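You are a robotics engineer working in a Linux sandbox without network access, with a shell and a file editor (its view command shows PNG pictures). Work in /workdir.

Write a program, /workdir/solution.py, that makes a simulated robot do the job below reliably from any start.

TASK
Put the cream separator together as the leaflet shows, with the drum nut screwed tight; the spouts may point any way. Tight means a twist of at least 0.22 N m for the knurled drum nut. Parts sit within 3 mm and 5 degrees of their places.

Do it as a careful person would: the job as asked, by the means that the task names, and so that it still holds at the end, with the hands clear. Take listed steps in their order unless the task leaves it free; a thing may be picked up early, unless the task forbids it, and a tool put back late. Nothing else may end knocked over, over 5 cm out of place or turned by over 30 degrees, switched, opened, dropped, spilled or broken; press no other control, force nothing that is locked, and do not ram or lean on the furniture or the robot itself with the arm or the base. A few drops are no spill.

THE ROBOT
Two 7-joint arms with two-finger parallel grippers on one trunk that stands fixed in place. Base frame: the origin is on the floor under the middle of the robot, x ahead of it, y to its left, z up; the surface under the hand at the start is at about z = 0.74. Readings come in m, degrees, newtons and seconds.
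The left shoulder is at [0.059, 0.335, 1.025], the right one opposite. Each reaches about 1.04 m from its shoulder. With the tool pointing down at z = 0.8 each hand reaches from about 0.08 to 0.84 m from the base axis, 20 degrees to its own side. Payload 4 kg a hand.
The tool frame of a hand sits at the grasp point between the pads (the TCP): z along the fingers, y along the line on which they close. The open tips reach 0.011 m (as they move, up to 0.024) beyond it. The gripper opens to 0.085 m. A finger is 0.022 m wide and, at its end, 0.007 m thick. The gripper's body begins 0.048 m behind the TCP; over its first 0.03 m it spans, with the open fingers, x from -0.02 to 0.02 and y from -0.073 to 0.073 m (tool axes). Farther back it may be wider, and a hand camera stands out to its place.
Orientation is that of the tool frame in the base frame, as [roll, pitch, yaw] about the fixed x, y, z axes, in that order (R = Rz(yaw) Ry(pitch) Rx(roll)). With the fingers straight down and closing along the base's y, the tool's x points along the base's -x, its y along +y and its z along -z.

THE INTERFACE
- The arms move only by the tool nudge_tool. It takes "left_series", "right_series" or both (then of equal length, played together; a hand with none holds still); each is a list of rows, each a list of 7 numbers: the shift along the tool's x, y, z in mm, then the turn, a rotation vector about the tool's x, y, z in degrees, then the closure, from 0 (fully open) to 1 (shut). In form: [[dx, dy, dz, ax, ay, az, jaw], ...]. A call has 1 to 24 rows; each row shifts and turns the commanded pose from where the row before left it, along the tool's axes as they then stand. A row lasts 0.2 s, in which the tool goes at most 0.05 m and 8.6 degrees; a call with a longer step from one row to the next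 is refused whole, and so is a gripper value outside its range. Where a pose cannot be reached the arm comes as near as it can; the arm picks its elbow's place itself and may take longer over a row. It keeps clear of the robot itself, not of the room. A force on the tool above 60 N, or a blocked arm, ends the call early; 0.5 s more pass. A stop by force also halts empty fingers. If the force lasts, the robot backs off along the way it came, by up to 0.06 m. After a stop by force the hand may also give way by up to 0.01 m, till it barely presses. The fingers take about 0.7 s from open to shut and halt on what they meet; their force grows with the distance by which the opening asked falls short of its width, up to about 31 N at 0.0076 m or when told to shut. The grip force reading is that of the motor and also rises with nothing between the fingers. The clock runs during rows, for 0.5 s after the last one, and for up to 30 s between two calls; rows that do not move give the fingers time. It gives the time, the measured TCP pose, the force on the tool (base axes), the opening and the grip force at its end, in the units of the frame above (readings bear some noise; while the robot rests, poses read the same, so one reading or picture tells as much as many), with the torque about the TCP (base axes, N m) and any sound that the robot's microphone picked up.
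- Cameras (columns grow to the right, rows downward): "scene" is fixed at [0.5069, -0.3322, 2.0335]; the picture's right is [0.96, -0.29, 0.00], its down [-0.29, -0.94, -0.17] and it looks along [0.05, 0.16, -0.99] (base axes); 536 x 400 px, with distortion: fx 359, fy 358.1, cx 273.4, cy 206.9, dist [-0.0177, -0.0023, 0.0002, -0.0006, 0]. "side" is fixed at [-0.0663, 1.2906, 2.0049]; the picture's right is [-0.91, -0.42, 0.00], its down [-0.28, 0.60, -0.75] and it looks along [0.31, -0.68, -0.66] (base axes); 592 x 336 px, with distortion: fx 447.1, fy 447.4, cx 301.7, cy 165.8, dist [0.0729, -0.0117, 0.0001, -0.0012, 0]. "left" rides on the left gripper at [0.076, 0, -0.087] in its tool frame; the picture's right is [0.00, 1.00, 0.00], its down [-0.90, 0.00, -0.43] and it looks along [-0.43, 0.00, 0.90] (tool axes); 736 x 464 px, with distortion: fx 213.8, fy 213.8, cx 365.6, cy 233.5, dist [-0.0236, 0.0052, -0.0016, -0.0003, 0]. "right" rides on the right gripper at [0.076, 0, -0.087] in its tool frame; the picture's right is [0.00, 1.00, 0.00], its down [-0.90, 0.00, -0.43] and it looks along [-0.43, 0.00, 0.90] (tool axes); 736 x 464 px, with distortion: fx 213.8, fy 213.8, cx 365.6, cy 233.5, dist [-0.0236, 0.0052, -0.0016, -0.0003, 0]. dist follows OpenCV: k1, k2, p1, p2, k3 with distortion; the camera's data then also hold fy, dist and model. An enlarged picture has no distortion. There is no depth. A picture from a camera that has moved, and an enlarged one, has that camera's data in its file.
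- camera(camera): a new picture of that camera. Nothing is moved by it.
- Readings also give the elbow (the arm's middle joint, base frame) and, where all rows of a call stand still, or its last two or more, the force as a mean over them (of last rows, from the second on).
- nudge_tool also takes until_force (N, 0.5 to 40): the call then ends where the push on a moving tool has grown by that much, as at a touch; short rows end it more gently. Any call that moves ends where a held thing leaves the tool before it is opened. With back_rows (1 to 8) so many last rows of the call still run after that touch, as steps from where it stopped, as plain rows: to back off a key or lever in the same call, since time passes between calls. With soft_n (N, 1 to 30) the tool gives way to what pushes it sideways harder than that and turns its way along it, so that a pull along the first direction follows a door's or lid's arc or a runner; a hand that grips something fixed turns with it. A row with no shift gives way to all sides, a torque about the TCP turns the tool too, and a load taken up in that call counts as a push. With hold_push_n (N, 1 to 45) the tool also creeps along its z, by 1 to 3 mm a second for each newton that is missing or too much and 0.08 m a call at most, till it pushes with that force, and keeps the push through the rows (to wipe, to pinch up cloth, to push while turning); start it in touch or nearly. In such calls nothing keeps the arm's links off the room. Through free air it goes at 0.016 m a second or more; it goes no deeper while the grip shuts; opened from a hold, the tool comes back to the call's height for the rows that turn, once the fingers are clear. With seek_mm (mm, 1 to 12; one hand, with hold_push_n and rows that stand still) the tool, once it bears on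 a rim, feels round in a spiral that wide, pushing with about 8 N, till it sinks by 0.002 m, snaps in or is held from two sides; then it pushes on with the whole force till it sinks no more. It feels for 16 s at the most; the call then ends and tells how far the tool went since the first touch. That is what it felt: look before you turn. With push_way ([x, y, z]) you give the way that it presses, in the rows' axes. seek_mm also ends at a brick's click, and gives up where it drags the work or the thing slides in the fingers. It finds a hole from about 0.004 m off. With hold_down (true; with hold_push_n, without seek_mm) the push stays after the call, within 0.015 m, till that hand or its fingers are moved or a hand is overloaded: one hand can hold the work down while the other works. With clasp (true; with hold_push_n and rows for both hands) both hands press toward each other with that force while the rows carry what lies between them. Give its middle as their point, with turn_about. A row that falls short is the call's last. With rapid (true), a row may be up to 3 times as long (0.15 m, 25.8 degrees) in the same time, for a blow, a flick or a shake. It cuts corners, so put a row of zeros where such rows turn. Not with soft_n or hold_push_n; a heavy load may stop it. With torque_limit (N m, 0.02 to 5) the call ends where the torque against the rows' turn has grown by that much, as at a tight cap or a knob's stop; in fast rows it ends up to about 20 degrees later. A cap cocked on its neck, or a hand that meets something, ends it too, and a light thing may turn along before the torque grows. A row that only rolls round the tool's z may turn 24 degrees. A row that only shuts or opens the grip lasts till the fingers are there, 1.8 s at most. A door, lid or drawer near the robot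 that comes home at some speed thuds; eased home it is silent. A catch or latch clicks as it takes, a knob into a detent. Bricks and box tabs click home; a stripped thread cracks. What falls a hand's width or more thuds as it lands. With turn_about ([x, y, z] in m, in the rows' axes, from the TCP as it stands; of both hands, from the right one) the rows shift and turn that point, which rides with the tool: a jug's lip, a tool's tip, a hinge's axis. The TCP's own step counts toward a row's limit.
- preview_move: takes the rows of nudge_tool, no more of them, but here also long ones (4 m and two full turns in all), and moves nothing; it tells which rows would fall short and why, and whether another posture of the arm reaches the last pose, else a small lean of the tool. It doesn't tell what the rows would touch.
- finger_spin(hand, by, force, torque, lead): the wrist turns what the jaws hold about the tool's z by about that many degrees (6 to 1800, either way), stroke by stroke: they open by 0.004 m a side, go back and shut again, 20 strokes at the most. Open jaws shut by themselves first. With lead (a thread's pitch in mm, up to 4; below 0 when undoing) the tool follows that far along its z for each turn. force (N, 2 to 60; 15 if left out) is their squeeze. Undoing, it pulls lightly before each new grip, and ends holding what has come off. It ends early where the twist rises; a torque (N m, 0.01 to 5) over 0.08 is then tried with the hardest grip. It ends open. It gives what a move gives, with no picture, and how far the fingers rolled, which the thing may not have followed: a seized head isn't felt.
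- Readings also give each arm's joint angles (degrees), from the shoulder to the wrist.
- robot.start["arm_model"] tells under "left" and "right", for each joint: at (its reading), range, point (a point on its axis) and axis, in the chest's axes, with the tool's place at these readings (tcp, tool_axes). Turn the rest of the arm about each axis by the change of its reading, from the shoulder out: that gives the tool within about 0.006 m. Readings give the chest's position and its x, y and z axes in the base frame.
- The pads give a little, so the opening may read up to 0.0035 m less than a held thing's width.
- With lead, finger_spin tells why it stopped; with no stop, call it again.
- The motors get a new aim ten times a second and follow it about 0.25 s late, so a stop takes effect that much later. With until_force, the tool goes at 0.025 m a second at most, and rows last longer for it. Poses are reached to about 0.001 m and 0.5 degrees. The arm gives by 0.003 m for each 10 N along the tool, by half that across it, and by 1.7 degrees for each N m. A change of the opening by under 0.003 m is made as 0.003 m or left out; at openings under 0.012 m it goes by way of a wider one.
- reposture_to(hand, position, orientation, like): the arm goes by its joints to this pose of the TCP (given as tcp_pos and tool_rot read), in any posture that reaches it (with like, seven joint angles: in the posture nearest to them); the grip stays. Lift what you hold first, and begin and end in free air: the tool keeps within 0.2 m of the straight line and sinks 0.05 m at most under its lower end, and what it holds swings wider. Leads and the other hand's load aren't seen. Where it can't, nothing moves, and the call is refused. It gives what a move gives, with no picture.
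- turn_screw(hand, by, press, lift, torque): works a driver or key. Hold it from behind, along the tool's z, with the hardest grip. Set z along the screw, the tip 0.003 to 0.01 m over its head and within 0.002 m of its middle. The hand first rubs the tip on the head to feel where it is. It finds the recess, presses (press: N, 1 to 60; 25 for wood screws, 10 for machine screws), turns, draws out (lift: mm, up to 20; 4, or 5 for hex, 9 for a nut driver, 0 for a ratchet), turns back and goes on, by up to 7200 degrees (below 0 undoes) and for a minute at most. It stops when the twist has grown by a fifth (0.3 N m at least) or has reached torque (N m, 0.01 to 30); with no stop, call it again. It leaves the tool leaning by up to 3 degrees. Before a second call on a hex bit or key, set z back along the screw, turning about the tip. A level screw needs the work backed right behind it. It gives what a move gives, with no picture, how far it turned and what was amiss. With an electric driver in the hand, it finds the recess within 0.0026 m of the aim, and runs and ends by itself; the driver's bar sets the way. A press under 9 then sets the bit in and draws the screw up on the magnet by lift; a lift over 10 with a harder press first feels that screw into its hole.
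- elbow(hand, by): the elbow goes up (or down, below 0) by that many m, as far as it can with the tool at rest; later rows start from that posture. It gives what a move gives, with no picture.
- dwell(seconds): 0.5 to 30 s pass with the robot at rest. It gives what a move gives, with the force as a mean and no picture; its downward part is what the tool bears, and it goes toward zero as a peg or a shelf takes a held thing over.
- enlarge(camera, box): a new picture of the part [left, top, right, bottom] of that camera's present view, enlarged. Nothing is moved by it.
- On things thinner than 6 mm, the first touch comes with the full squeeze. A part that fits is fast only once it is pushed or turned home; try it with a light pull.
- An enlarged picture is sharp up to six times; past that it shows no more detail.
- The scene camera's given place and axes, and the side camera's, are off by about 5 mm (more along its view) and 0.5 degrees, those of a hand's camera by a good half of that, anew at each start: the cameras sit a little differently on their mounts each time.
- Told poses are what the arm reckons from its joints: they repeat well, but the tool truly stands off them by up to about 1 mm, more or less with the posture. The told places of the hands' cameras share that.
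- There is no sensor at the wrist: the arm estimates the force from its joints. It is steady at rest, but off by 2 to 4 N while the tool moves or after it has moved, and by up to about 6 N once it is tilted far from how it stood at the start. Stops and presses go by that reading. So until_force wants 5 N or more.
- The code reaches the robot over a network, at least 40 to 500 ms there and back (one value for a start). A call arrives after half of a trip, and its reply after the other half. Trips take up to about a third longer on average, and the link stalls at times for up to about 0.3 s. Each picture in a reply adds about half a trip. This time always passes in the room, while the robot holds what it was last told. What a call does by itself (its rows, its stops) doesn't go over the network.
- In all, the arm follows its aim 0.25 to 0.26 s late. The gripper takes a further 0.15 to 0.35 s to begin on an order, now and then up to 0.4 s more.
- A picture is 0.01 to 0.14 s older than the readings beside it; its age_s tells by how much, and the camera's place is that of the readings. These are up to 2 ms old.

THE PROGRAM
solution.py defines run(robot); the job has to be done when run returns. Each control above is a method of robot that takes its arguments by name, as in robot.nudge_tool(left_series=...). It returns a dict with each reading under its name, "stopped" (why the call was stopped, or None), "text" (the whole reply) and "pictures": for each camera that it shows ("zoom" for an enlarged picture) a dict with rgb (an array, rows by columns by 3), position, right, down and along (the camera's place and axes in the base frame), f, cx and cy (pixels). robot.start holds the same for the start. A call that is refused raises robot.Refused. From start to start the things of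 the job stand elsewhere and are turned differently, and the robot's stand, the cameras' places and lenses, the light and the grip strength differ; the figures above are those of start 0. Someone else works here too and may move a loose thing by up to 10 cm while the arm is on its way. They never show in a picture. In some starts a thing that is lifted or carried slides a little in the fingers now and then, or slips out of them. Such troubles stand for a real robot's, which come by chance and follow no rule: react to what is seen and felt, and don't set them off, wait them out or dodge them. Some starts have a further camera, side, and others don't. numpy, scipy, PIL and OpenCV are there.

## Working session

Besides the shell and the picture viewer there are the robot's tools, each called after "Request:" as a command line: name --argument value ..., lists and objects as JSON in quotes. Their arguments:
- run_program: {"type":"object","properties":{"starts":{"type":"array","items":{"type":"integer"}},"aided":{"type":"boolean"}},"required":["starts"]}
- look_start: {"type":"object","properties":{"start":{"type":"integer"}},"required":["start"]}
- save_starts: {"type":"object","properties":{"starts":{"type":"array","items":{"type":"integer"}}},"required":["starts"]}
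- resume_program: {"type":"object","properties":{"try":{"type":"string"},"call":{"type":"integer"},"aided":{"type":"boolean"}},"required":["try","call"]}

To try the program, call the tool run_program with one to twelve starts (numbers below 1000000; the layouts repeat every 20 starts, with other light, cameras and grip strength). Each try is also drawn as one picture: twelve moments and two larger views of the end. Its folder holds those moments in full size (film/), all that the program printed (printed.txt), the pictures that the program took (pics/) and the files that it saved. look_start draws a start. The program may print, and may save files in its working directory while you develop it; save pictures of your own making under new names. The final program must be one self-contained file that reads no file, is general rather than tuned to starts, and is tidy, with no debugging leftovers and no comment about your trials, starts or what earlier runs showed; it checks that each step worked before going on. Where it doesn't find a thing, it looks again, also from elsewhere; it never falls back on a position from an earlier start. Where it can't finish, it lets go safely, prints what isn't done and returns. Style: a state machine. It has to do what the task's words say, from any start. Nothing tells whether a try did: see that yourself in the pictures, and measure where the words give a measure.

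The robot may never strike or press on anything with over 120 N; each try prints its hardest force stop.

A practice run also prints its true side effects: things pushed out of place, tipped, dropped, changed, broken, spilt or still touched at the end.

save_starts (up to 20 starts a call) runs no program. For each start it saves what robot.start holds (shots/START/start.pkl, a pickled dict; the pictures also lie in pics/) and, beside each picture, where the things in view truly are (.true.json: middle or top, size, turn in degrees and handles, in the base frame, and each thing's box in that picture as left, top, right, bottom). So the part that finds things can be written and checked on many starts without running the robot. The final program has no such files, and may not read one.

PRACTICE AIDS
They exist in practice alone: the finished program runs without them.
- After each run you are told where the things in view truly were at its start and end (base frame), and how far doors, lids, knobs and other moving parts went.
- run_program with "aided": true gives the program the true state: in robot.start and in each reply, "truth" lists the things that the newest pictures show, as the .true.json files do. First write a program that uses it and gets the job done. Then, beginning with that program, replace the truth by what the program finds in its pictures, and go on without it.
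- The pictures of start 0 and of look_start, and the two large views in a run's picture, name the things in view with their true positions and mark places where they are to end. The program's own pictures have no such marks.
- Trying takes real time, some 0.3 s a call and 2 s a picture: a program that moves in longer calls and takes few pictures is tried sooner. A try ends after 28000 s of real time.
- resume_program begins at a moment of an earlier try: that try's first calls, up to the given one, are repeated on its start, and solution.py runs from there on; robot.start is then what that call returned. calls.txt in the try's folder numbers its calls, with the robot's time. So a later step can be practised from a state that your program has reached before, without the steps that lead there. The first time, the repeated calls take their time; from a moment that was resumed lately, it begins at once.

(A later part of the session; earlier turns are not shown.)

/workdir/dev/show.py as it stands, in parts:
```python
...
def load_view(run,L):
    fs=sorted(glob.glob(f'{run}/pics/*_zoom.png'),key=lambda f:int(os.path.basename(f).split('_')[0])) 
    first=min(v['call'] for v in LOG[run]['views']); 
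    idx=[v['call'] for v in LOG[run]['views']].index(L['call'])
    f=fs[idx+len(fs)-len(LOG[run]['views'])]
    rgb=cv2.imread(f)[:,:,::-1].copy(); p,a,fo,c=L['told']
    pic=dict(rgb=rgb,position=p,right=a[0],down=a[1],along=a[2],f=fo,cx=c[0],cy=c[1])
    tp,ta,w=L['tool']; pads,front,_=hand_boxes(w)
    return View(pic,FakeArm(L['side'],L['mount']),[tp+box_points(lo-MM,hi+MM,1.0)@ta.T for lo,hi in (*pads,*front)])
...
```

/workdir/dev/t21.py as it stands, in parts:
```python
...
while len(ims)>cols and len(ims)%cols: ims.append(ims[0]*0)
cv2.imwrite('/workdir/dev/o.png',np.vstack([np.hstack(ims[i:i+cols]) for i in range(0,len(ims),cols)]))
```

Request:
run_program --starts '[200,201,202,203,204,205,206,207,208,209,210,211]'

```text
start 200: the program ran to its end; ended at 1094 s after 484 calls; force stops 0; side effects: none; picture: runs/072_start200/film.png
truly, at the start (base frame, m): separator motor base middle [0.581, -0.126, 0.796], turned -93.0 degrees; drum base middle [0.384, 0.034, 0.787], turned -67.0 degrees; brass distributor middle [0.514, 0.075, 0.768], turned 81.0 degrees; cone disc middle [0.375, 0.357, 0.771], turned -76.0 degrees; cone disc middle [0.396, 0.271, 0.771], turned -76.0 degrees; cone disc middle [0.417, 0.186, 0.771], turned -76.0 degrees; cone disc middle [0.461, 0.378, 0.771], turned -76.0 degrees; cone disc middle [0.481, 0.292, 0.771], turned -76.0 degrees; cone disc middle [0.502, 0.207, 0.771], turned -76.0 degrees; cone disc middle [0.546, 0.399, 0.771], turned -76.0 degrees; cone disc middle [0.567, 0.313, 0.771], turned -76.0 degrees; blue parting cone middle [0.588, 0.228, 0.776], turned -76.0 degrees; drum hood middle [0.37, -0.082, 0.774], turned -92.0 degrees; white skim spout middle [0.407, -0.544,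 0.756], turned -18.0 degrees; yellow cream spout middle [0.643, -0.301, 0.756], turned 93.0 degrees; float chamber middle [0.613, -0.483, 0.774], turned -90.0 degrees
truly, at the end (base frame, m): separator motor base middle [0.581, -0.126, 0.796], turned -93.0 degrees; drum base middle [0.581, -0.126, 0.875], turned -97.0 degrees; brass distributor middle [0.581, -0.126, 0.869], turned 75.0 degrees; cone disc middle [0.581, -0.127, 0.875], turned -96.0 degrees; cone disc middle [0.581, -0.126, 0.864], turned -93.0 degrees; cone disc middle [0.581, -0.126, 0.856], turned -80.0 degrees; cone disc middle [0.581, -0.126, 0.871], turned -70.0 degrees; cone disc middle [0.581, -0.126, 0.86], turned -81.0 degrees; cone disc middle [0.58, -0.126, 0.852], turned -77.0 degrees; cone disc middle [0.58, -0.127, 0.879], turned -87.0 degrees; cone disc middle [0.58, -0.126, 0.867], turned -81.0 degrees; blue parting cone middle [0.581, -0.127, 0.888], turned -83.0 degrees; drum hood middle [0.581, -0.126, 0.875], turned -109.0 degrees; white skim spout middle [0.557, -0.143, 0.862], turned -52.0 degrees; yellow cream spout middle [0.602, -0.133, 0.888], turned 71.0 degrees; float chamber middle [0.581, -0.126, 0.932], turned -91.0 degrees

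start 201: the program ran to its end; ended at 979 s after 470 calls; force stops 0; side effects: none; picture: runs/072_start201/film.png
truly, at the start (base frame, m): separator motor base middle [0.53, -0.05, 0.796], turned -90.0 degrees; drum base middle [0.419, 0.115, 0.787], turned 30.0 degrees; brass distributor middle [0.396, -0.217, 0.768], turned 97.0 degrees; cone disc middle [0.412, 0.431, 0.771], turned -84.0 degrees; cone disc middle [0.421, 0.343, 0.771], turned -84.0 degrees; cone disc middle [0.43, 0.255, 0.771], turned -84.0 degrees; cone disc middle [0.5, 0.439, 0.771], turned -84.0 degrees; cone disc middle [0.509, 0.352, 0.771], turned -84.0 degrees; cone disc middle [0.518, 0.264, 0.771], turned -84.0 degrees; cone disc middle [0.588, 0.448, 0.771], turned -84.0 degrees; cone disc middle [0.596, 0.361, 0.771], turned -84.0 degrees; blue parting cone middle [0.605, 0.273, 0.776], turned -84.0 degrees; drum hood middle [0.36, -0.008, 0.774], turned 179.0 degrees; white skim spout middle [0.337, -0.379, 0.756], turned 174.0 degrees; yellow cream spout middle [0.642, -0.275, 0.756], turned 74.0 degrees; float chamber middle [0.524, -0.484, 0.774], turned -55.0 degrees
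truly, at the end (base frame, m): separator motor base middle [0.53, -0.05, 0.796], turned -90.0 degrees; drum base middle [0.53, -0.05, 0.875], turned -4.0 degrees; brass distributor middle [0.531, -0.05, 0.869], turned 93.0 degrees; cone disc middle [0.53, -0.049, 0.875], turned -89.0 degrees; cone disc middle [0.53, -0.049, 0.864], turned -82.0 degrees; cone disc middle [0.531, -0.051, 0.856], turned -88.0 degrees; cone disc middle [0.53, -0.05, 0.871], turned -99.0 degrees; cone disc middle [0.531, -0.049, 0.86], turned -94.0 degrees; cone disc middle [0.532, -0.05, 0.852], turned -82.0 degrees; cone disc middle [0.53, -0.049, 0.879], turned -99.0 degrees; cone disc middle [0.531, -0.05, 0.867], turned -88.0 degrees; blue parting cone middle [0.531, -0.05, 0.888], turned -94.0 degrees; drum hood middle [0.53, -0.049, 0.875], turned 178.0 degrees; white skim spout middle [0.501, -0.041, 0.862], turned -106.0 degrees; yellow cream spout middle [0.548, -0.065, 0.888], turned 51.0 degrees; float chamber middle [0.531, -0.051, 0.932], turned -50.0 degrees

start 202: the program ran to its end; ended at 895 s after 460 calls; force stops 0; side effects: none; picture: runs/072_start202/film.png
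truly, at the start (base frame, m): separator motor base middle [0.58, -0.15, 0.796], turned -90.0 degrees; drum base middle [0.377, -0.012, 0.787], turned -94.0 degrees; brass distributor middle [0.407, -0.098, 0.768], turned -92.0 degrees; cone disc middle [0.436, 0.281, 0.771], turned -61.0 degrees; cone disc middle [0.479, 0.204, 0.771], turned -61.0 degrees; cone disc middle [0.522, 0.127, 0.771], turned -61.0 degrees; cone disc middle [0.513, 0.323, 0.771], turned -61.0 degrees; cone disc middle [0.556, 0.247, 0.771], turned -61.0 degrees; cone disc middle [0.599, 0.17, 0.771], turned -61.0 degrees; cone disc middle [0.59, 0.366, 0.771], turned -61.0 degrees; cone disc middle [0.633, 0.289, 0.771], turned -61.0 degrees; blue parting cone middle [0.675, 0.212, 0.776], turned -61.0 degrees; drum hood middle [0.39, -0.225, 0.774], turned 105.0 degrees; white skim spout middle [0.399, -0.388, 0.756], turned 175.0 degrees; yellow cream spout middle [0.596, -0.33, 0.756], turned 91.0 degrees; float chamber middle [0.602, -0.482, 0.774], turned -95.0 degrees
truly, at the end (base frame, m): separator motor base middle [0.58, -0.15, 0.796], turned -90.0 degrees; drum base middle [0.58, -0.15, 0.875], turned -94.0 degrees; brass distributor middle [0.58, -0.151, 0.869], turned -91.0 degrees; cone disc middle [0.581, -0.151, 0.871], turned -75.0 degrees; cone disc middle [0.581, -0.151, 0.86], turned -64.0 degrees; cone disc middle [0.58, -0.15, 0.852], turned -65.0 degrees; cone disc middle [0.581, -0.15, 0.875], turned -70.0 degrees; cone disc middle [0.58, -0.151, 0.864], turned -59.0 degrees; cone disc middle [0.58, -0.151, 0.856], turned -77.0 degrees; cone disc middle [0.58, -0.15, 0.879], turned -58.0 degrees; cone disc middle [0.581, -0.151, 0.867], turned -79.0 degrees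; blue parting cone middle [0.581, -0.15, 0.888], turned -74.0 degrees; drum hood middle [0.581, -0.15, 0.875], turned 127.0 degrees; white skim spout middle [0.551, -0.143, 0.862], turned -104.0 degrees; yellow cream spout middle [0.601, -0.139, 0.888], turned 118.0 degrees; float chamber middle [0.58, -0.15, 0.932], turned -93.0 degrees

start 203: the program ran to its end; ended at 1012 s after 443 calls; force stops 0; side effects: none; picture: runs/072_start203/film.png
truly, at the start (base frame, m): separator motor base middle [0.613, -0.205, 0.796], turned -5.0 degrees; drum base middle [0.444, -0.022, 0.787], turned -97.0 degrees; brass distributor middle [0.596, -0.38, 0.768], turned 150.0 degrees; cone disc middle [0.421, 0.282, 0.771], turned -86.0 degrees; cone disc middle [0.427, 0.194, 0.771], turned -86.0 degrees; cone disc middle [0.433, 0.106, 0.771], turned -86.0 degrees; cone disc middle [0.509, 0.288, 0.771], turned -86.0 degrees; cone disc middle [0.515, 0.2, 0.771], turned -86.0 degrees; cone disc middle [0.521, 0.112, 0.771], turned -86.0 degrees; cone disc middle [0.597, 0.294, 0.771], turned -86.0 degrees; cone disc middle [0.603, 0.206, 0.771], turned -86.0 degrees; blue parting cone middle [0.609, 0.118, 0.776], turned -86.0 degrees; drum hood middle [0.387, -0.281, 0.774], turned 107.0 degrees; white skim spout middle [0.393, -0.54, 0.756], turned 147.0 degrees; yellow cream spout middle [0.856, -0.594, 0.756], turned 34.0 degrees; float chamber middle [0.593, -0.643, 0.774], turned 102.0 degrees
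truly, at the end (base frame, m): separator motor base middle [0.613, -0.205, 0.796], turned -5.0 degrees; drum base middle [0.613, -0.205, 0.875], turned -99.0 degrees; brass distributor middle [0.614, -0.205, 0.869], turned 145.0 degrees; cone disc middle [0.615, -0.205, 0.879], turned -98.0 degrees; cone disc middle [0.614, -0.204, 0.867], turned -92.0 degrees; cone disc middle [0.614, -0.205, 0.856], turned -90.0 degrees; cone disc middle [0.615, -0.205, 0.875], turned -98.0 degrees; cone disc middle [0.614, -0.205, 0.864], turned -102.0 degrees; cone disc middle [0.614, -0.205, 0.852], turned -90.0 degrees; cone disc middle [0.615, -0.205, 0.871], turned -86.0 degrees; cone disc middle [0.614, -0.205, 0.86], turned -99.0 degrees; blue parting cone middle [0.615, -0.205, 0.888], turned -92.0 degrees; drum hood middle [0.614, -0.204, 0.875], turned 103.0 degrees; white skim spout middle [0.596, -0.181, 0.862], turned -146.0 degrees; yellow cream spout middle [0.624, -0.226, 0.888], turned 26.0 degrees; float chamber middle [0.613, -0.205, 0.932], turned 101.0 degrees

start 204: the program ran to its end; ended at 827 s after 436 calls; force stops 0; side effects: none; picture: runs/072_start204/film.png
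truly, at the start (base frame, m): separator motor base middle [0.58, -0.25, 0.796], turned -90.0 degrees; drum base middle [0.382, -0.082, 0.787], turned -89.0 degrees; brass distributor middle [0.428, -0.19, 0.768], turned 99.0 degrees; cone disc middle [0.513, 0.162, 0.771], turned -88.0 degrees; cone disc middle [0.517, 0.074, 0.771], turned -88.0 degrees; cone disc middle [0.52, -0.014, 0.771], turned -88.0 degrees; cone disc middle [0.601, 0.166, 0.771], turned -88.0 degrees; cone disc middle [0.605, 0.078, 0.771], turned -88.0 degrees; cone disc middle [0.608, -0.01, 0.771], turned -88.0 degrees; cone disc middle [0.689, 0.17, 0.771], turned -88.0 degrees; cone disc middle [0.693, 0.082, 0.771], turned -88.0 degrees; blue parting cone middle [0.696, -0.006, 0.776], turned -88.0 degrees; drum hood middle [0.412, -0.29, 0.774], turned -172.0 degrees; white skim spout middle [0.387, -0.509, 0.756], turned -166.0 degrees; yellow cream spout middle [0.784, -0.369, 0.756], turned 172.0 degrees; float chamber middle [0.578, -0.663, 0.774], turned 84.0 degrees
truly, at the end (base frame, m): separator motor base middle [0.58, -0.25, 0.796], turned -90.0 degrees; drum base middle [0.58, -0.25, 0.875], turned -94.0 degrees; brass distributor middle [0.581, -0.25, 0.869], turned 89.0 degrees; cone disc middle [0.581, -0.25, 0.875], turned -94.0 degrees; cone disc middle [0.582, -0.25, 0.86], turned -90.0 degrees; cone disc middle [0.581, -0.25, 0.852], turned -88.0 degrees; cone disc middle [0.581, -0.25, 0.871], turned -116.0 degrees; cone disc middle [0.582, -0.251, 0.864], turned -92.0 degrees; cone disc middle [0.581, -0.249, 0.856], turned -91.0 degrees; cone disc middle [0.581, -0.25, 0.879], turned -94.0 degrees; cone disc middle [0.581, -0.25, 0.867], turned -95.0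 degrees; blue parting cone middle [0.581, -0.249, 0.888], turned -90.0 degrees; drum hood middle [0.581, -0.249, 0.875], turned 178.0 degrees; white skim spout middle [0.592, -0.222, 0.862], turned 155.0 degrees; yellow cream spout middle [0.593, -0.232, 0.888], turned 144.0 degrees; float chamber middle [0.579, -0.251, 0.932], turned 85.0 degrees

start 205: the program ran to its end; ended at 1048 s after 465 calls; force stops 0; side effects: none; picture: runs/072_start205/film.png
truly, at the start (base frame, m): separator motor base middle [0.65, -0.274, 0.796], turned 88.0 degrees; drum base middle [0.323, -0.083, 0.787], turned -68.0 degrees; brass distributor middle [0.417, -0.194, 0.768], turned 69.0 degrees; cone disc middle [0.301, 0.254, 0.771], turned -98.0 degrees; cone disc middle [0.289, 0.167, 0.771], turned -98.0 degrees; cone disc middle [0.277, 0.079, 0.771], turned -98.0 degrees; cone disc middle [0.388, 0.241, 0.771], turned -98.0 degrees; cone disc middle [0.376, 0.154, 0.771], turned -98.0 degrees; cone disc middle [0.364, 0.067, 0.771], turned -98.0 degrees; cone disc middle [0.476, 0.229, 0.771], turned -98.0 degrees; cone disc middle [0.463, 0.142, 0.771], turned -98.0 degrees; blue parting cone middle [0.451, 0.055, 0.776], turned -98.0 degrees; drum hood middle [0.402, -0.321, 0.774], turned 116.0 degrees; white skim spout middle [0.281, -0.646, 0.756], turned 13.0 degrees; yellow cream spout middle [0.499, -0.472, 0.756], turned 87.0 degrees; float chamber middle [0.515, -0.649, 0.774], turned 16.0 degrees
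truly, at the end (base frame, m): separator motor base middle [0.65, -0.274, 0.796], turned 88.0 degrees; drum base middle [0.65, -0.274, 0.875], turned -96.0 degrees; brass distributor middle [0.651, -0.275, 0.869], turned 64.0 degrees; cone disc middle [0.651, -0.275, 0.879], turned -117.0 degrees; cone disc middle [0.651, -0.275, 0.871], turned -117.0 degrees; cone disc middle [0.652, -0.275, 0.864], turned -115.0 degrees; cone disc middle [0.651, -0.275, 0.875], turned -111.0 degrees; cone disc middle [0.651, -0.276, 0.86], turned -116.0 degrees; cone disc middle [0.651, -0.274, 0.852], turned -111.0 degrees; cone disc middle [0.651, -0.275, 0.867], turned -121.0 degrees; cone disc middle [0.651, -0.274, 0.856], turned -111.0 degrees; blue parting cone middle [0.651, -0.275, 0.888], turned -103.0 degrees; drum hood middle [0.65, -0.275, 0.875], turned 111.0 degrees; white skim spout middle [0.68, -0.268, 0.862], turned 102.0 degrees; yellow cream spout middle [0.673, -0.274, 0.888], turned 89.0 degrees; float chamber middle [0.649, -0.274, 0.932], turned 17.0 degrees

start 206: the program ran to its end; ended at 974 s after 459 calls; force stops 0; side effects: none; picture: runs/072_start206/film.png
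truly, at the start (base frame, m): separator motor base middle [0.707, -0.128, 0.796], turned -175.0 degrees; drum base middle [0.427, -0.06, 0.787], turned -73.0 degrees; brass distributor middle [0.317, -0.079, 0.768], turned -116.0 degrees; cone disc middle [0.327, 0.351, 0.771], turned -83.0 degrees; cone disc middle [0.338, 0.264, 0.771], turned -83.0 degrees; cone disc middle [0.348, 0.176, 0.771], turned -83.0 degrees; cone disc middle [0.415, 0.362, 0.771], turned -83.0 degrees; cone disc middle [0.425, 0.274, 0.771], turned -83.0 degrees; cone disc middle [0.435, 0.187, 0.771], turned -83.0 degrees; cone disc middle [0.502, 0.372, 0.771], turned -83.0 degrees; cone disc middle [0.512, 0.285, 0.771], turned -83.0 degrees; blue parting cone middle [0.523, 0.197, 0.776], turned -83.0 degrees; drum hood middle [0.426, -0.205, 0.774], turned 171.0 degrees; white skim spout middle [0.369, -0.468, 0.756], turned -177.0 degrees; yellow cream spout middle [0.582, -0.341, 0.756], turned 85.0 degrees; float chamber middle [0.534, -0.542, 0.774], turned 91.0 degrees
truly, at the end (base frame, m): separator motor base middle [0.707, -0.128, 0.796], turned -175.0 degrees; drum base middle [0.707, -0.128, 0.875], turned -89.0 degrees; brass distributor middle [0.706, -0.127, 0.869], turned -121.0 degrees; cone disc middle [0.705, -0.127, 0.879], turned -119.0 degrees; cone disc middle [0.706, -0.127, 0.867], turned -112.0 degrees; cone disc middle [0.706, -0.127, 0.86], turned -104.0 degrees; cone disc middle [0.706, -0.127, 0.875], turned -116.0 degrees; cone disc middle [0.706, -0.127, 0.864], turned -100.0 degrees; cone disc middle [0.706, -0.127, 0.852], turned -93.0 degrees; cone disc middle [0.706, -0.127, 0.871], turned -92.0 degrees; cone disc middle [0.706, -0.127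, 0.856], turned -115.0 degrees; blue parting cone middle [0.706, -0.127, 0.888], turned -80.0 degrees; drum hood middle [0.706, -0.128, 0.875], turned 88.0 degrees; white skim spout middle [0.725, -0.102, 0.862], turned 144.0 degrees; yellow cream spout middle [0.729, -0.13, 0.888], turned 83.0 degrees; float chamber middle [0.706, -0.127, 0.932], turned 138.0 degrees

start 207: the program ran to its end; ended at 914 s after 466 calls; force stops 0; side effects: none; picture: runs/072_start207/film.png
truly, at the start (base frame, m): separator motor base middle [0.503, -0.212, 0.796], turned 175.0 degrees; drum base middle [0.419, -0.02, 0.787], turned -99.0 degrees; brass distributor middle [0.321, -0.163, 0.768], turned -146.0 degrees; cone disc middle [0.465, 0.303, 0.771], turned -101.0 degrees; cone disc middle [0.448, 0.216, 0.771], turned -101.0 degrees; cone disc middle [0.431, 0.13, 0.771], turned -101.0 degrees; cone disc middle [0.551, 0.286, 0.771], turned -101.0 degrees; cone disc middle [0.534, 0.2, 0.771], turned -101.0 degrees; cone disc middle [0.518, 0.113, 0.771], turned -101.0 degrees; cone disc middle [0.637, 0.27, 0.771], turned -101.0 degrees; cone disc middle [0.621, 0.183, 0.771], turned -101.0 degrees; blue parting cone middle [0.604, 0.097, 0.776], turned -101.0 degrees; drum hood middle [0.322, -0.29, 0.774], turned -78.0 degrees; white skim spout middle [0.354, -0.505, 0.756], turned 37.0 degrees; yellow cream spout middle [0.575, -0.418, 0.756], turned 94.0 degrees; float chamber middle [0.556, -0.602, 0.774], turned -88.0 degrees
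truly, at the end (base frame, m): separator motor base middle [0.503, -0.212, 0.796], turned 175.0 degrees; drum base middle [0.503, -0.212, 0.875], turned -99.0 degrees; brass distributor middle [0.502, -0.212, 0.869], turned -149.0 degrees; cone disc middle [0.502, -0.211, 0.879], turned -84.0 degrees; cone disc middle [0.502, -0.212, 0.867], turned -103.0 degrees; cone disc middle [0.503, -0.212, 0.856], turned -103.0 degrees; cone disc middle [0.502, -0.211, 0.875], turned -85.0 degrees; cone disc middle [0.502, -0.212, 0.864], turned -99.0 degrees; cone disc middle [0.503, -0.212, 0.852], turned -106.0 degrees; cone disc middle [0.502, -0.211, 0.871], turned -127.0 degrees; cone disc middle [0.503, -0.212, 0.86], turned -112.0 degrees; blue parting cone middle [0.502, -0.211, 0.888], turned -113.0 degrees; drum hood middle [0.503, -0.211, 0.875], turned -81.0 degrees; white skim spout middle [0.529, -0.229, 0.862], turned 58.0 degrees; yellow cream spout middle [0.524, -0.204, 0.888], turned 111.0 degrees; float chamber middle [0.503, -0.212, 0.932], turned -89.0 degrees

start 208: the program ran to its end; ended at 896 s after 466 calls; force stops 0; side effects: none; picture: runs/072_start208/film.png
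truly, at the start (base frame, m): separator motor base middle [0.501, -0.173, 0.796], turned -75.0 degrees; drum base middle [0.325, 0.036, 0.787], turned -74.0 degrees; brass distributor middle [0.259, -0.08, 0.768], turned 40.0 degrees; cone disc middle [0.359, 0.361, 0.771], turned -101.0 degrees; cone disc middle [0.342, 0.274, 0.771], turned -101.0 degrees; cone disc middle [0.326, 0.188, 0.771], turned -101.0 degrees; cone disc middle [0.446, 0.344, 0.771], turned -101.0 degrees; cone disc middle [0.429, 0.258, 0.771], turned -101.0 degrees; cone disc middle [0.412, 0.171, 0.771], turned -101.0 degrees; cone disc middle [0.532, 0.327, 0.771], turned -101.0 degrees; cone disc middle [0.515, 0.241, 0.771], turned -101.0 degrees; blue parting cone middle [0.498, 0.154, 0.776], turned -101.0 degrees; drum hood middle [0.321, -0.233, 0.774], turned 128.0 degrees; white skim spout middle [0.323, -0.453, 0.756], turned -5.0 degrees; yellow cream spout middle [0.743, -0.229, 0.756], turned 96.0 degrees; float chamber middle [0.503, -0.479, 0.774], turned 103.0 degrees
truly, at the end (base frame, m): separator motor base middle [0.501, -0.173, 0.796], turned -75.0 degrees; drum base middle [0.501, -0.173, 0.875], turned -79.0 degrees; brass distributor middle [0.501, -0.172, 0.869], turned 38.0 degrees; cone disc middle [0.501, -0.173, 0.879], turned -106.0 degrees; cone disc middle [0.5, -0.172, 0.867], turned -100.0 degrees; cone disc middle [0.501, -0.171, 0.856], turned -101.0 degrees; cone disc middle [0.501, -0.172, 0.875], turned -104.0 degrees; cone disc middle [0.5, -0.172, 0.864], turned -117.0 degrees; cone disc middle [0.501, -0.171, 0.852], turned -100.0 degrees; cone disc middle [0.501, -0.172, 0.871], turned -112.0 degrees; cone disc middle [0.501, -0.171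, 0.86], turned -105.0 degrees; blue parting cone middle [0.5, -0.172, 0.888], turned -104.0 degrees; drum hood middle [0.501, -0.173, 0.875], turned 99.0 degrees; white skim spout middle [0.479, -0.195, 0.862], turned -44.0 degrees; yellow cream spout middle [0.524, -0.169, 0.888], turned 99.0 degrees; float chamber middle [0.501, -0.172, 0.932], turned 107.0 degrees

start 209: the program ran to its end; ended at 862 s after 451 calls; force stops 0; side effects: none; picture: runs/072_start209/film.png
truly, at the start (base frame, m): separator motor base middle [0.536, -0.186, 0.796], turned -179.0 degrees; drum base middle [0.431, -0.027, 0.787], turned 166.0 degrees; brass distributor middle [0.296, -0.093, 0.768], turned -121.0 degrees; cone disc middle [0.36, 0.339, 0.771], turned -97.0 degrees; cone disc middle [0.349, 0.251, 0.771], turned -97.0 degrees; cone disc middle [0.339, 0.164, 0.771], turned -97.0 degrees; cone disc middle [0.447, 0.329, 0.771], turned -97.0 degrees; cone disc middle [0.437, 0.241, 0.771], turned -97.0 degrees; cone disc middle [0.427, 0.154, 0.771], turned -97.0 degrees; cone disc middle [0.535, 0.318, 0.771], turned -97.0 degrees; cone disc middle [0.524, 0.231, 0.771], turned -97.0 degrees; blue parting cone middle [0.514, 0.143, 0.776], turned -97.0 degrees; drum hood middle [0.301, -0.248, 0.774], turned -99.0 degrees; white skim spout middle [0.485, -0.388, 0.756], turned -1.0 degrees; yellow cream spout middle [0.761, -0.195, 0.756], turned -178.0 degrees; float chamber middle [0.523, -0.627, 0.774], turned -4.0 degrees
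truly, at the end (base frame, m): separator motor base middle [0.536, -0.186, 0.796], turned -179.0 degrees; drum base middle [0.537, -0.186, 0.875], turned 177.0 degrees; brass distributor middle [0.537, -0.186, 0.869], turned -131.0 degrees; cone disc middle [0.538, -0.186, 0.879], turned -134.0 degrees; cone disc middle [0.538, -0.186, 0.867], turned -97.0 degrees; cone disc middle [0.538, -0.186, 0.856], turned -97.0 degrees; cone disc middle [0.537, -0.186, 0.875], turned -98.0 degrees; cone disc middle [0.537, -0.186, 0.864], turned -107.0 degrees; cone disc middle [0.538, -0.185, 0.852], turned -104.0 degrees; cone disc middle [0.537, -0.186, 0.871], turned -112.0 degrees; cone disc middle [0.538, -0.186, 0.86], turned -107.0 degrees; blue parting cone middle [0.537, -0.186, 0.888], turned -93.0 degrees; drum hood middle [0.537, -0.186, 0.875], turned -89.0 degrees; white skim spout middle [0.519, -0.211, 0.862], turned -34.0 degrees; yellow cream spout middle [0.535, -0.163, 0.888], turned -177.0 degrees; float chamber middle [0.536, -0.186, 0.932], turned 2.0 degrees

start 210: the program ran to its end; ended at 1033 s after 450 calls; force stops 0; side effects: none; picture: runs/072_start210/film.png
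truly, at the start (base frame, m): separator motor base middle [0.629, -0.207, 0.796], turned -95.0 degrees; drum base middle [0.445, -0.035, 0.787], turned -167.0 degrees; brass distributor middle [0.451, -0.217, 0.768], turned -155.0 degrees; cone disc middle [0.457, 0.245, 0.771], turned -79.0 degrees; cone disc middle [0.474, 0.158, 0.771], turned -79.0 degrees; cone disc middle [0.49, 0.072, 0.771], turned -79.0 degrees; cone disc middle [0.544, 0.261, 0.771], turned -79.0 degrees; cone disc middle [0.56, 0.174, 0.771], turned -79.0 degrees; cone disc middle [0.576, 0.088, 0.771], turned -79.0 degrees; cone disc middle [0.63, 0.277, 0.771], turned -79.0 degrees; cone disc middle [0.647, 0.191, 0.771], turned -79.0 degrees; blue parting cone middle [0.663, 0.104, 0.776], turned -79.0 degrees; drum hood middle [0.696, -0.409, 0.774], turned -69.0 degrees; white skim spout middle [0.462, -0.42, 0.756], turned 0.0 degrees; yellow cream spout middle [0.891, -0.319, 0.756], turned 157.0 degrees; float chamber middle [0.663, -0.639, 0.774], turned 65.0 degrees
truly, at the end (base frame, m): separator motor base middle [0.629, -0.207, 0.796], turned -95.0 degrees; drum base middle [0.629, -0.207, 0.875], turned 171.0 degrees; brass distributor middle [0.63, -0.207, 0.869], turned -157.0 degrees; cone disc middle [0.631, -0.207, 0.875], turned -107.0 degrees; cone disc middle [0.63, -0.206, 0.864], turned -79.0 degrees; cone disc middle [0.631, -0.206, 0.856], turned -78.0 degrees; cone disc middle [0.631, -0.207, 0.871], turned -86.0 degrees; cone disc middle [0.63, -0.206, 0.86], turned -84.0 degrees; cone disc middle [0.631, -0.207, 0.852], turned -83.0 degrees; cone disc middle [0.63, -0.207, 0.879], turned -84.0 degrees; cone disc middle [0.63, -0.207, 0.867], turned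 -102.0 degrees; blue parting cone middle [0.63, -0.207, 0.888], turned -89.0 degrees; drum hood middle [0.63, -0.207, 0.875], turned -70.0 degrees; white skim spout middle [0.632, -0.238, 0.862], turned 6.0 degrees; yellow cream spout middle [0.649, -0.194, 0.888], turned 123.0 degrees; float chamber middle [0.629, -0.207, 0.932], turned 65.0 degrees

start 211: the program ran to its end; ended at 1045 s after 439 calls; force stops 0; side effects: none; picture: runs/072_start211/film.png
truly, at the start (base frame, m): separator motor base middle [0.572, -0.093, 0.796], turned -89.0 degrees; drum base middle [0.382, 0.051, 0.787], turned 46.0 degrees; brass distributor middle [0.424, -0.057, 0.768], turned -102.0 degrees; cone disc middle [0.437, 0.4, 0.771], turned -107.0 degrees; cone disc middle [0.411, 0.316, 0.771], turned -107.0 degrees; cone disc middle [0.385, 0.232, 0.771], turned -107.0 degrees; cone disc middle [0.521, 0.375, 0.771], turned -107.0 degrees; cone disc middle [0.495, 0.29, 0.771], turned -107.0 degrees; cone disc middle [0.469, 0.206, 0.771], turned -107.0 degrees; cone disc middle [0.605, 0.349, 0.771], turned -107.0 degrees; cone disc middle [0.579, 0.265, 0.771], turned -107.0 degrees; blue parting cone middle [0.553, 0.18, 0.776], turned -107.0 degrees; drum hood middle [0.387, -0.196, 0.774], turned -21.0 degrees; white skim spout middle [0.415, -0.434, 0.756], turned -13.0 degrees; yellow cream spout middle [0.623, -0.3, 0.756], turned 90.0 degrees; float chamber middle [0.583, -0.45, 0.774], turned 95.0 degrees
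truly, at the end (base frame, m): separator motor base middle [0.572, -0.093, 0.796], turned -89.0 degrees; drum base middle [0.572, -0.093, 0.875], turned -3.0 degrees; brass distributor middle [0.572, -0.093, 0.869], turned -109.0 degrees; cone disc middle [0.572, -0.093, 0.879], turned -125.0 degrees; cone disc middle [0.571, -0.093, 0.867], turned -131.0 degrees; cone disc middle [0.572, -0.093, 0.86], turned -114.0 degrees; cone disc middle [0.572, -0.093, 0.875], turned -114.0 degrees; cone disc middle [0.573, -0.093, 0.864], turned -112.0 degrees; cone disc middle [0.571, -0.093, 0.852], turned -112.0 degrees; cone disc middle [0.572, -0.093, 0.871], turned -111.0 degrees; cone disc middle [0.572, -0.093, 0.856], turned -112.0 degrees; blue parting cone middle [0.572, -0.094, 0.888], turned -115.0 degrees; drum hood middle [0.572, -0.093, 0.875], turned -27.0 degrees; white skim spout middle [0.553, -0.116, 0.862], turned -40.0 degrees; yellow cream spout middle [0.58, -0.072, 0.888], turned 161.0 degrees; float chamber middle [0.572, -0.093, 0.932], turned 93.0 degrees
```

```bash
cd /workdir; ls runs/072_start200 runs/072_start200/film; wc -c runs/072_*/printed.txt | tail -13; ls runs/072_start200/pics | tail -3; sed -n '300,304p' runs/072_start200/calls.txt | cut -c1-300; cat dev/t22.py; cat dev/t41.py
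```

```text
runs/072_start200:
calls.txt
film
film.png
pics
printed.txt
solution.py

runs/072_start200/film:
00_0s.png
01_47s.png
02_104s.png
03_148s.png
04_189s.png
05_277s.png
06_353s.png
07_492s.png
08_609s.png
09_837s.png
10_983s.png
11_1094s.png
0 runs/072_start200/printed.txt
0 runs/072_start201/printed.txt
0 runs/072_start202/printed.txt
0 runs/072_start203/printed.txt
0 runs/072_start204/printed.txt
0 runs/072_start205/printed.txt
0 runs/072_start206/printed.txt
0 runs/072_start207/printed.txt
0 runs/072_start208/printed.txt
0 runs/072_start209/printed.txt
0 runs/072_start210/printed.txt
0 runs/072_start211/printed.txt
0 total
528_zoom.png
532_zoom.json
532_zoom.png
300 721.8 s nudge_tool
301 727.1 s nudge_tool
302 728.7 s nudge_tool
303 729.1 s enlarge
304 733.5 s nudge_tool
"""t22.py RUNS: z torques of the last tightening"""
import re,sys
for r in sys.argv[1:]:
    L=open(r+'/out.txt').read().split('\n')
    for i,l in enumerate(L):
        if '== CHECK 13' in l:
            j=max(k for k in range(i) if 'see drum nut' in L[k])
            tq=[float(re.search(r'tq=\[([^]]*)\]',x).group(1).split()[2]) for x in L[j+1:i]]
            roll=[int(re.search(r'j=\[([^]]*)\]',x).group(1).split()[6]) for x in L[j+1:i]]
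            prev=L[j-2]
            print(r[-11:],'prev stop' if 'stopped' in prev else 'prev free',re.search(r'tq=\[([^]]*)\]',prev).group(1).split()[2],'| idle',tq[0],'closed',tq[1],'|',*tq[2:-1],'| open',tq[-1])
"""offsets of the wide parts at CHECK, in the frame of the hand (radial toward the hand, tangential)"""
exec(open('/workdir/dev/show.py').read())
for run in sorted(sum([glob.glob('/workdir/runs/%s_*'%a) for a in sys.argv[1:]],[])):
    S=LOG[run]['snaps']; out=[]
    for (n,s),(n2,s2) in zip(S,S[1:]):
        if n=='CHECK' and len(s2['stack'])==len(s['stack'])+1 and len(s['stack']) in (14,15,16,18):
            st=s2['stack']; k=len(st)-1; g={14:0,15:14,16:15,18:16}[k]
            v=[v for v in LOG[run]['views'] if s['calls']<v['call']<=s2['calls']][0]
            tp=v['tool'][0]; r=unit((tp-st[k][1])*[1,1,0]); t=np.cross(UP,r); e=(st[k][1]-st[g][1])*1e3
            out.append('%s r%+.1f t%+.1f'%(st[k][0][:5],e@r,e@t))
    st=S[-1][1]['stack']
    print(run[-12:],' | '.join(out),'|| abs',[np.round((st[k][1]-st[0][1])[:2]*1e3,1).tolist() for k in (14,15,16,17,18,19) if k<len(st)])
```

View /workdir/runs/072_start200/film.png

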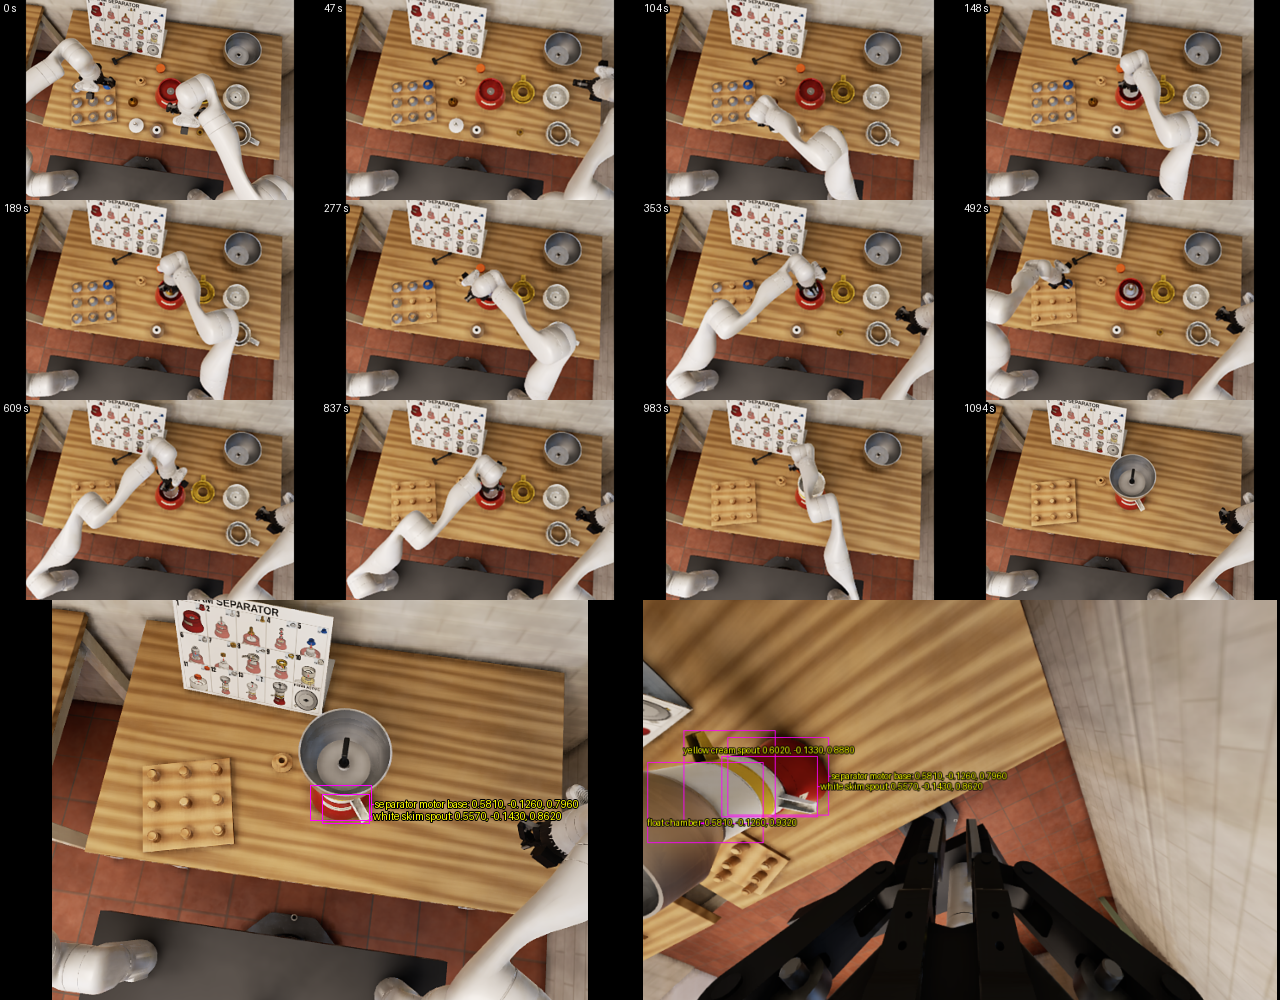

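```bash
cd /workdir && cat > dev/ends.py <<'E'
"""ends.py BATCH: end view of the scene camera and the program's last close picture, for each start"""
import sys,glob,cv2,numpy as np
T=[]
for r in sorted(glob.glob('/workdir/runs/%s_*'%sys.argv[1])):
    a=cv2.imread(sorted(glob.glob(r+'/film/*.png'))[-1]); b=cv2.imread(sorted(glob.glob(r+'/pics/*_zoom.png'))[-1])
    a=cv2.resize(a[20:330,40:520],(330,213),interpolation=cv2.INTER_AREA); s=213/max(b.shape[:2]); b=cv2.resize(b,None,fx=s,fy=s,interpolation=cv2.INTER_AREA)
    c=np.zeros((213,213,3),np.uint8); c[:b.shape[0],:b.shape[1]]=b[:213,:213]
    t=np.hstack([a,c]); cv2.putText(t,r.split('start')[-1],(4,18),0,0.6,(0,255,255),2); T.append(t)
while len(T)%3: T.append(T[0]*0)
cv2.imwrite('/workdir/dev/o.png',np.vstack([np.hstack(T[i:i+3]) for i in range(0,len(T),3)]))
E
python3 dev/ends.py 072
```

```text
(no output)
```

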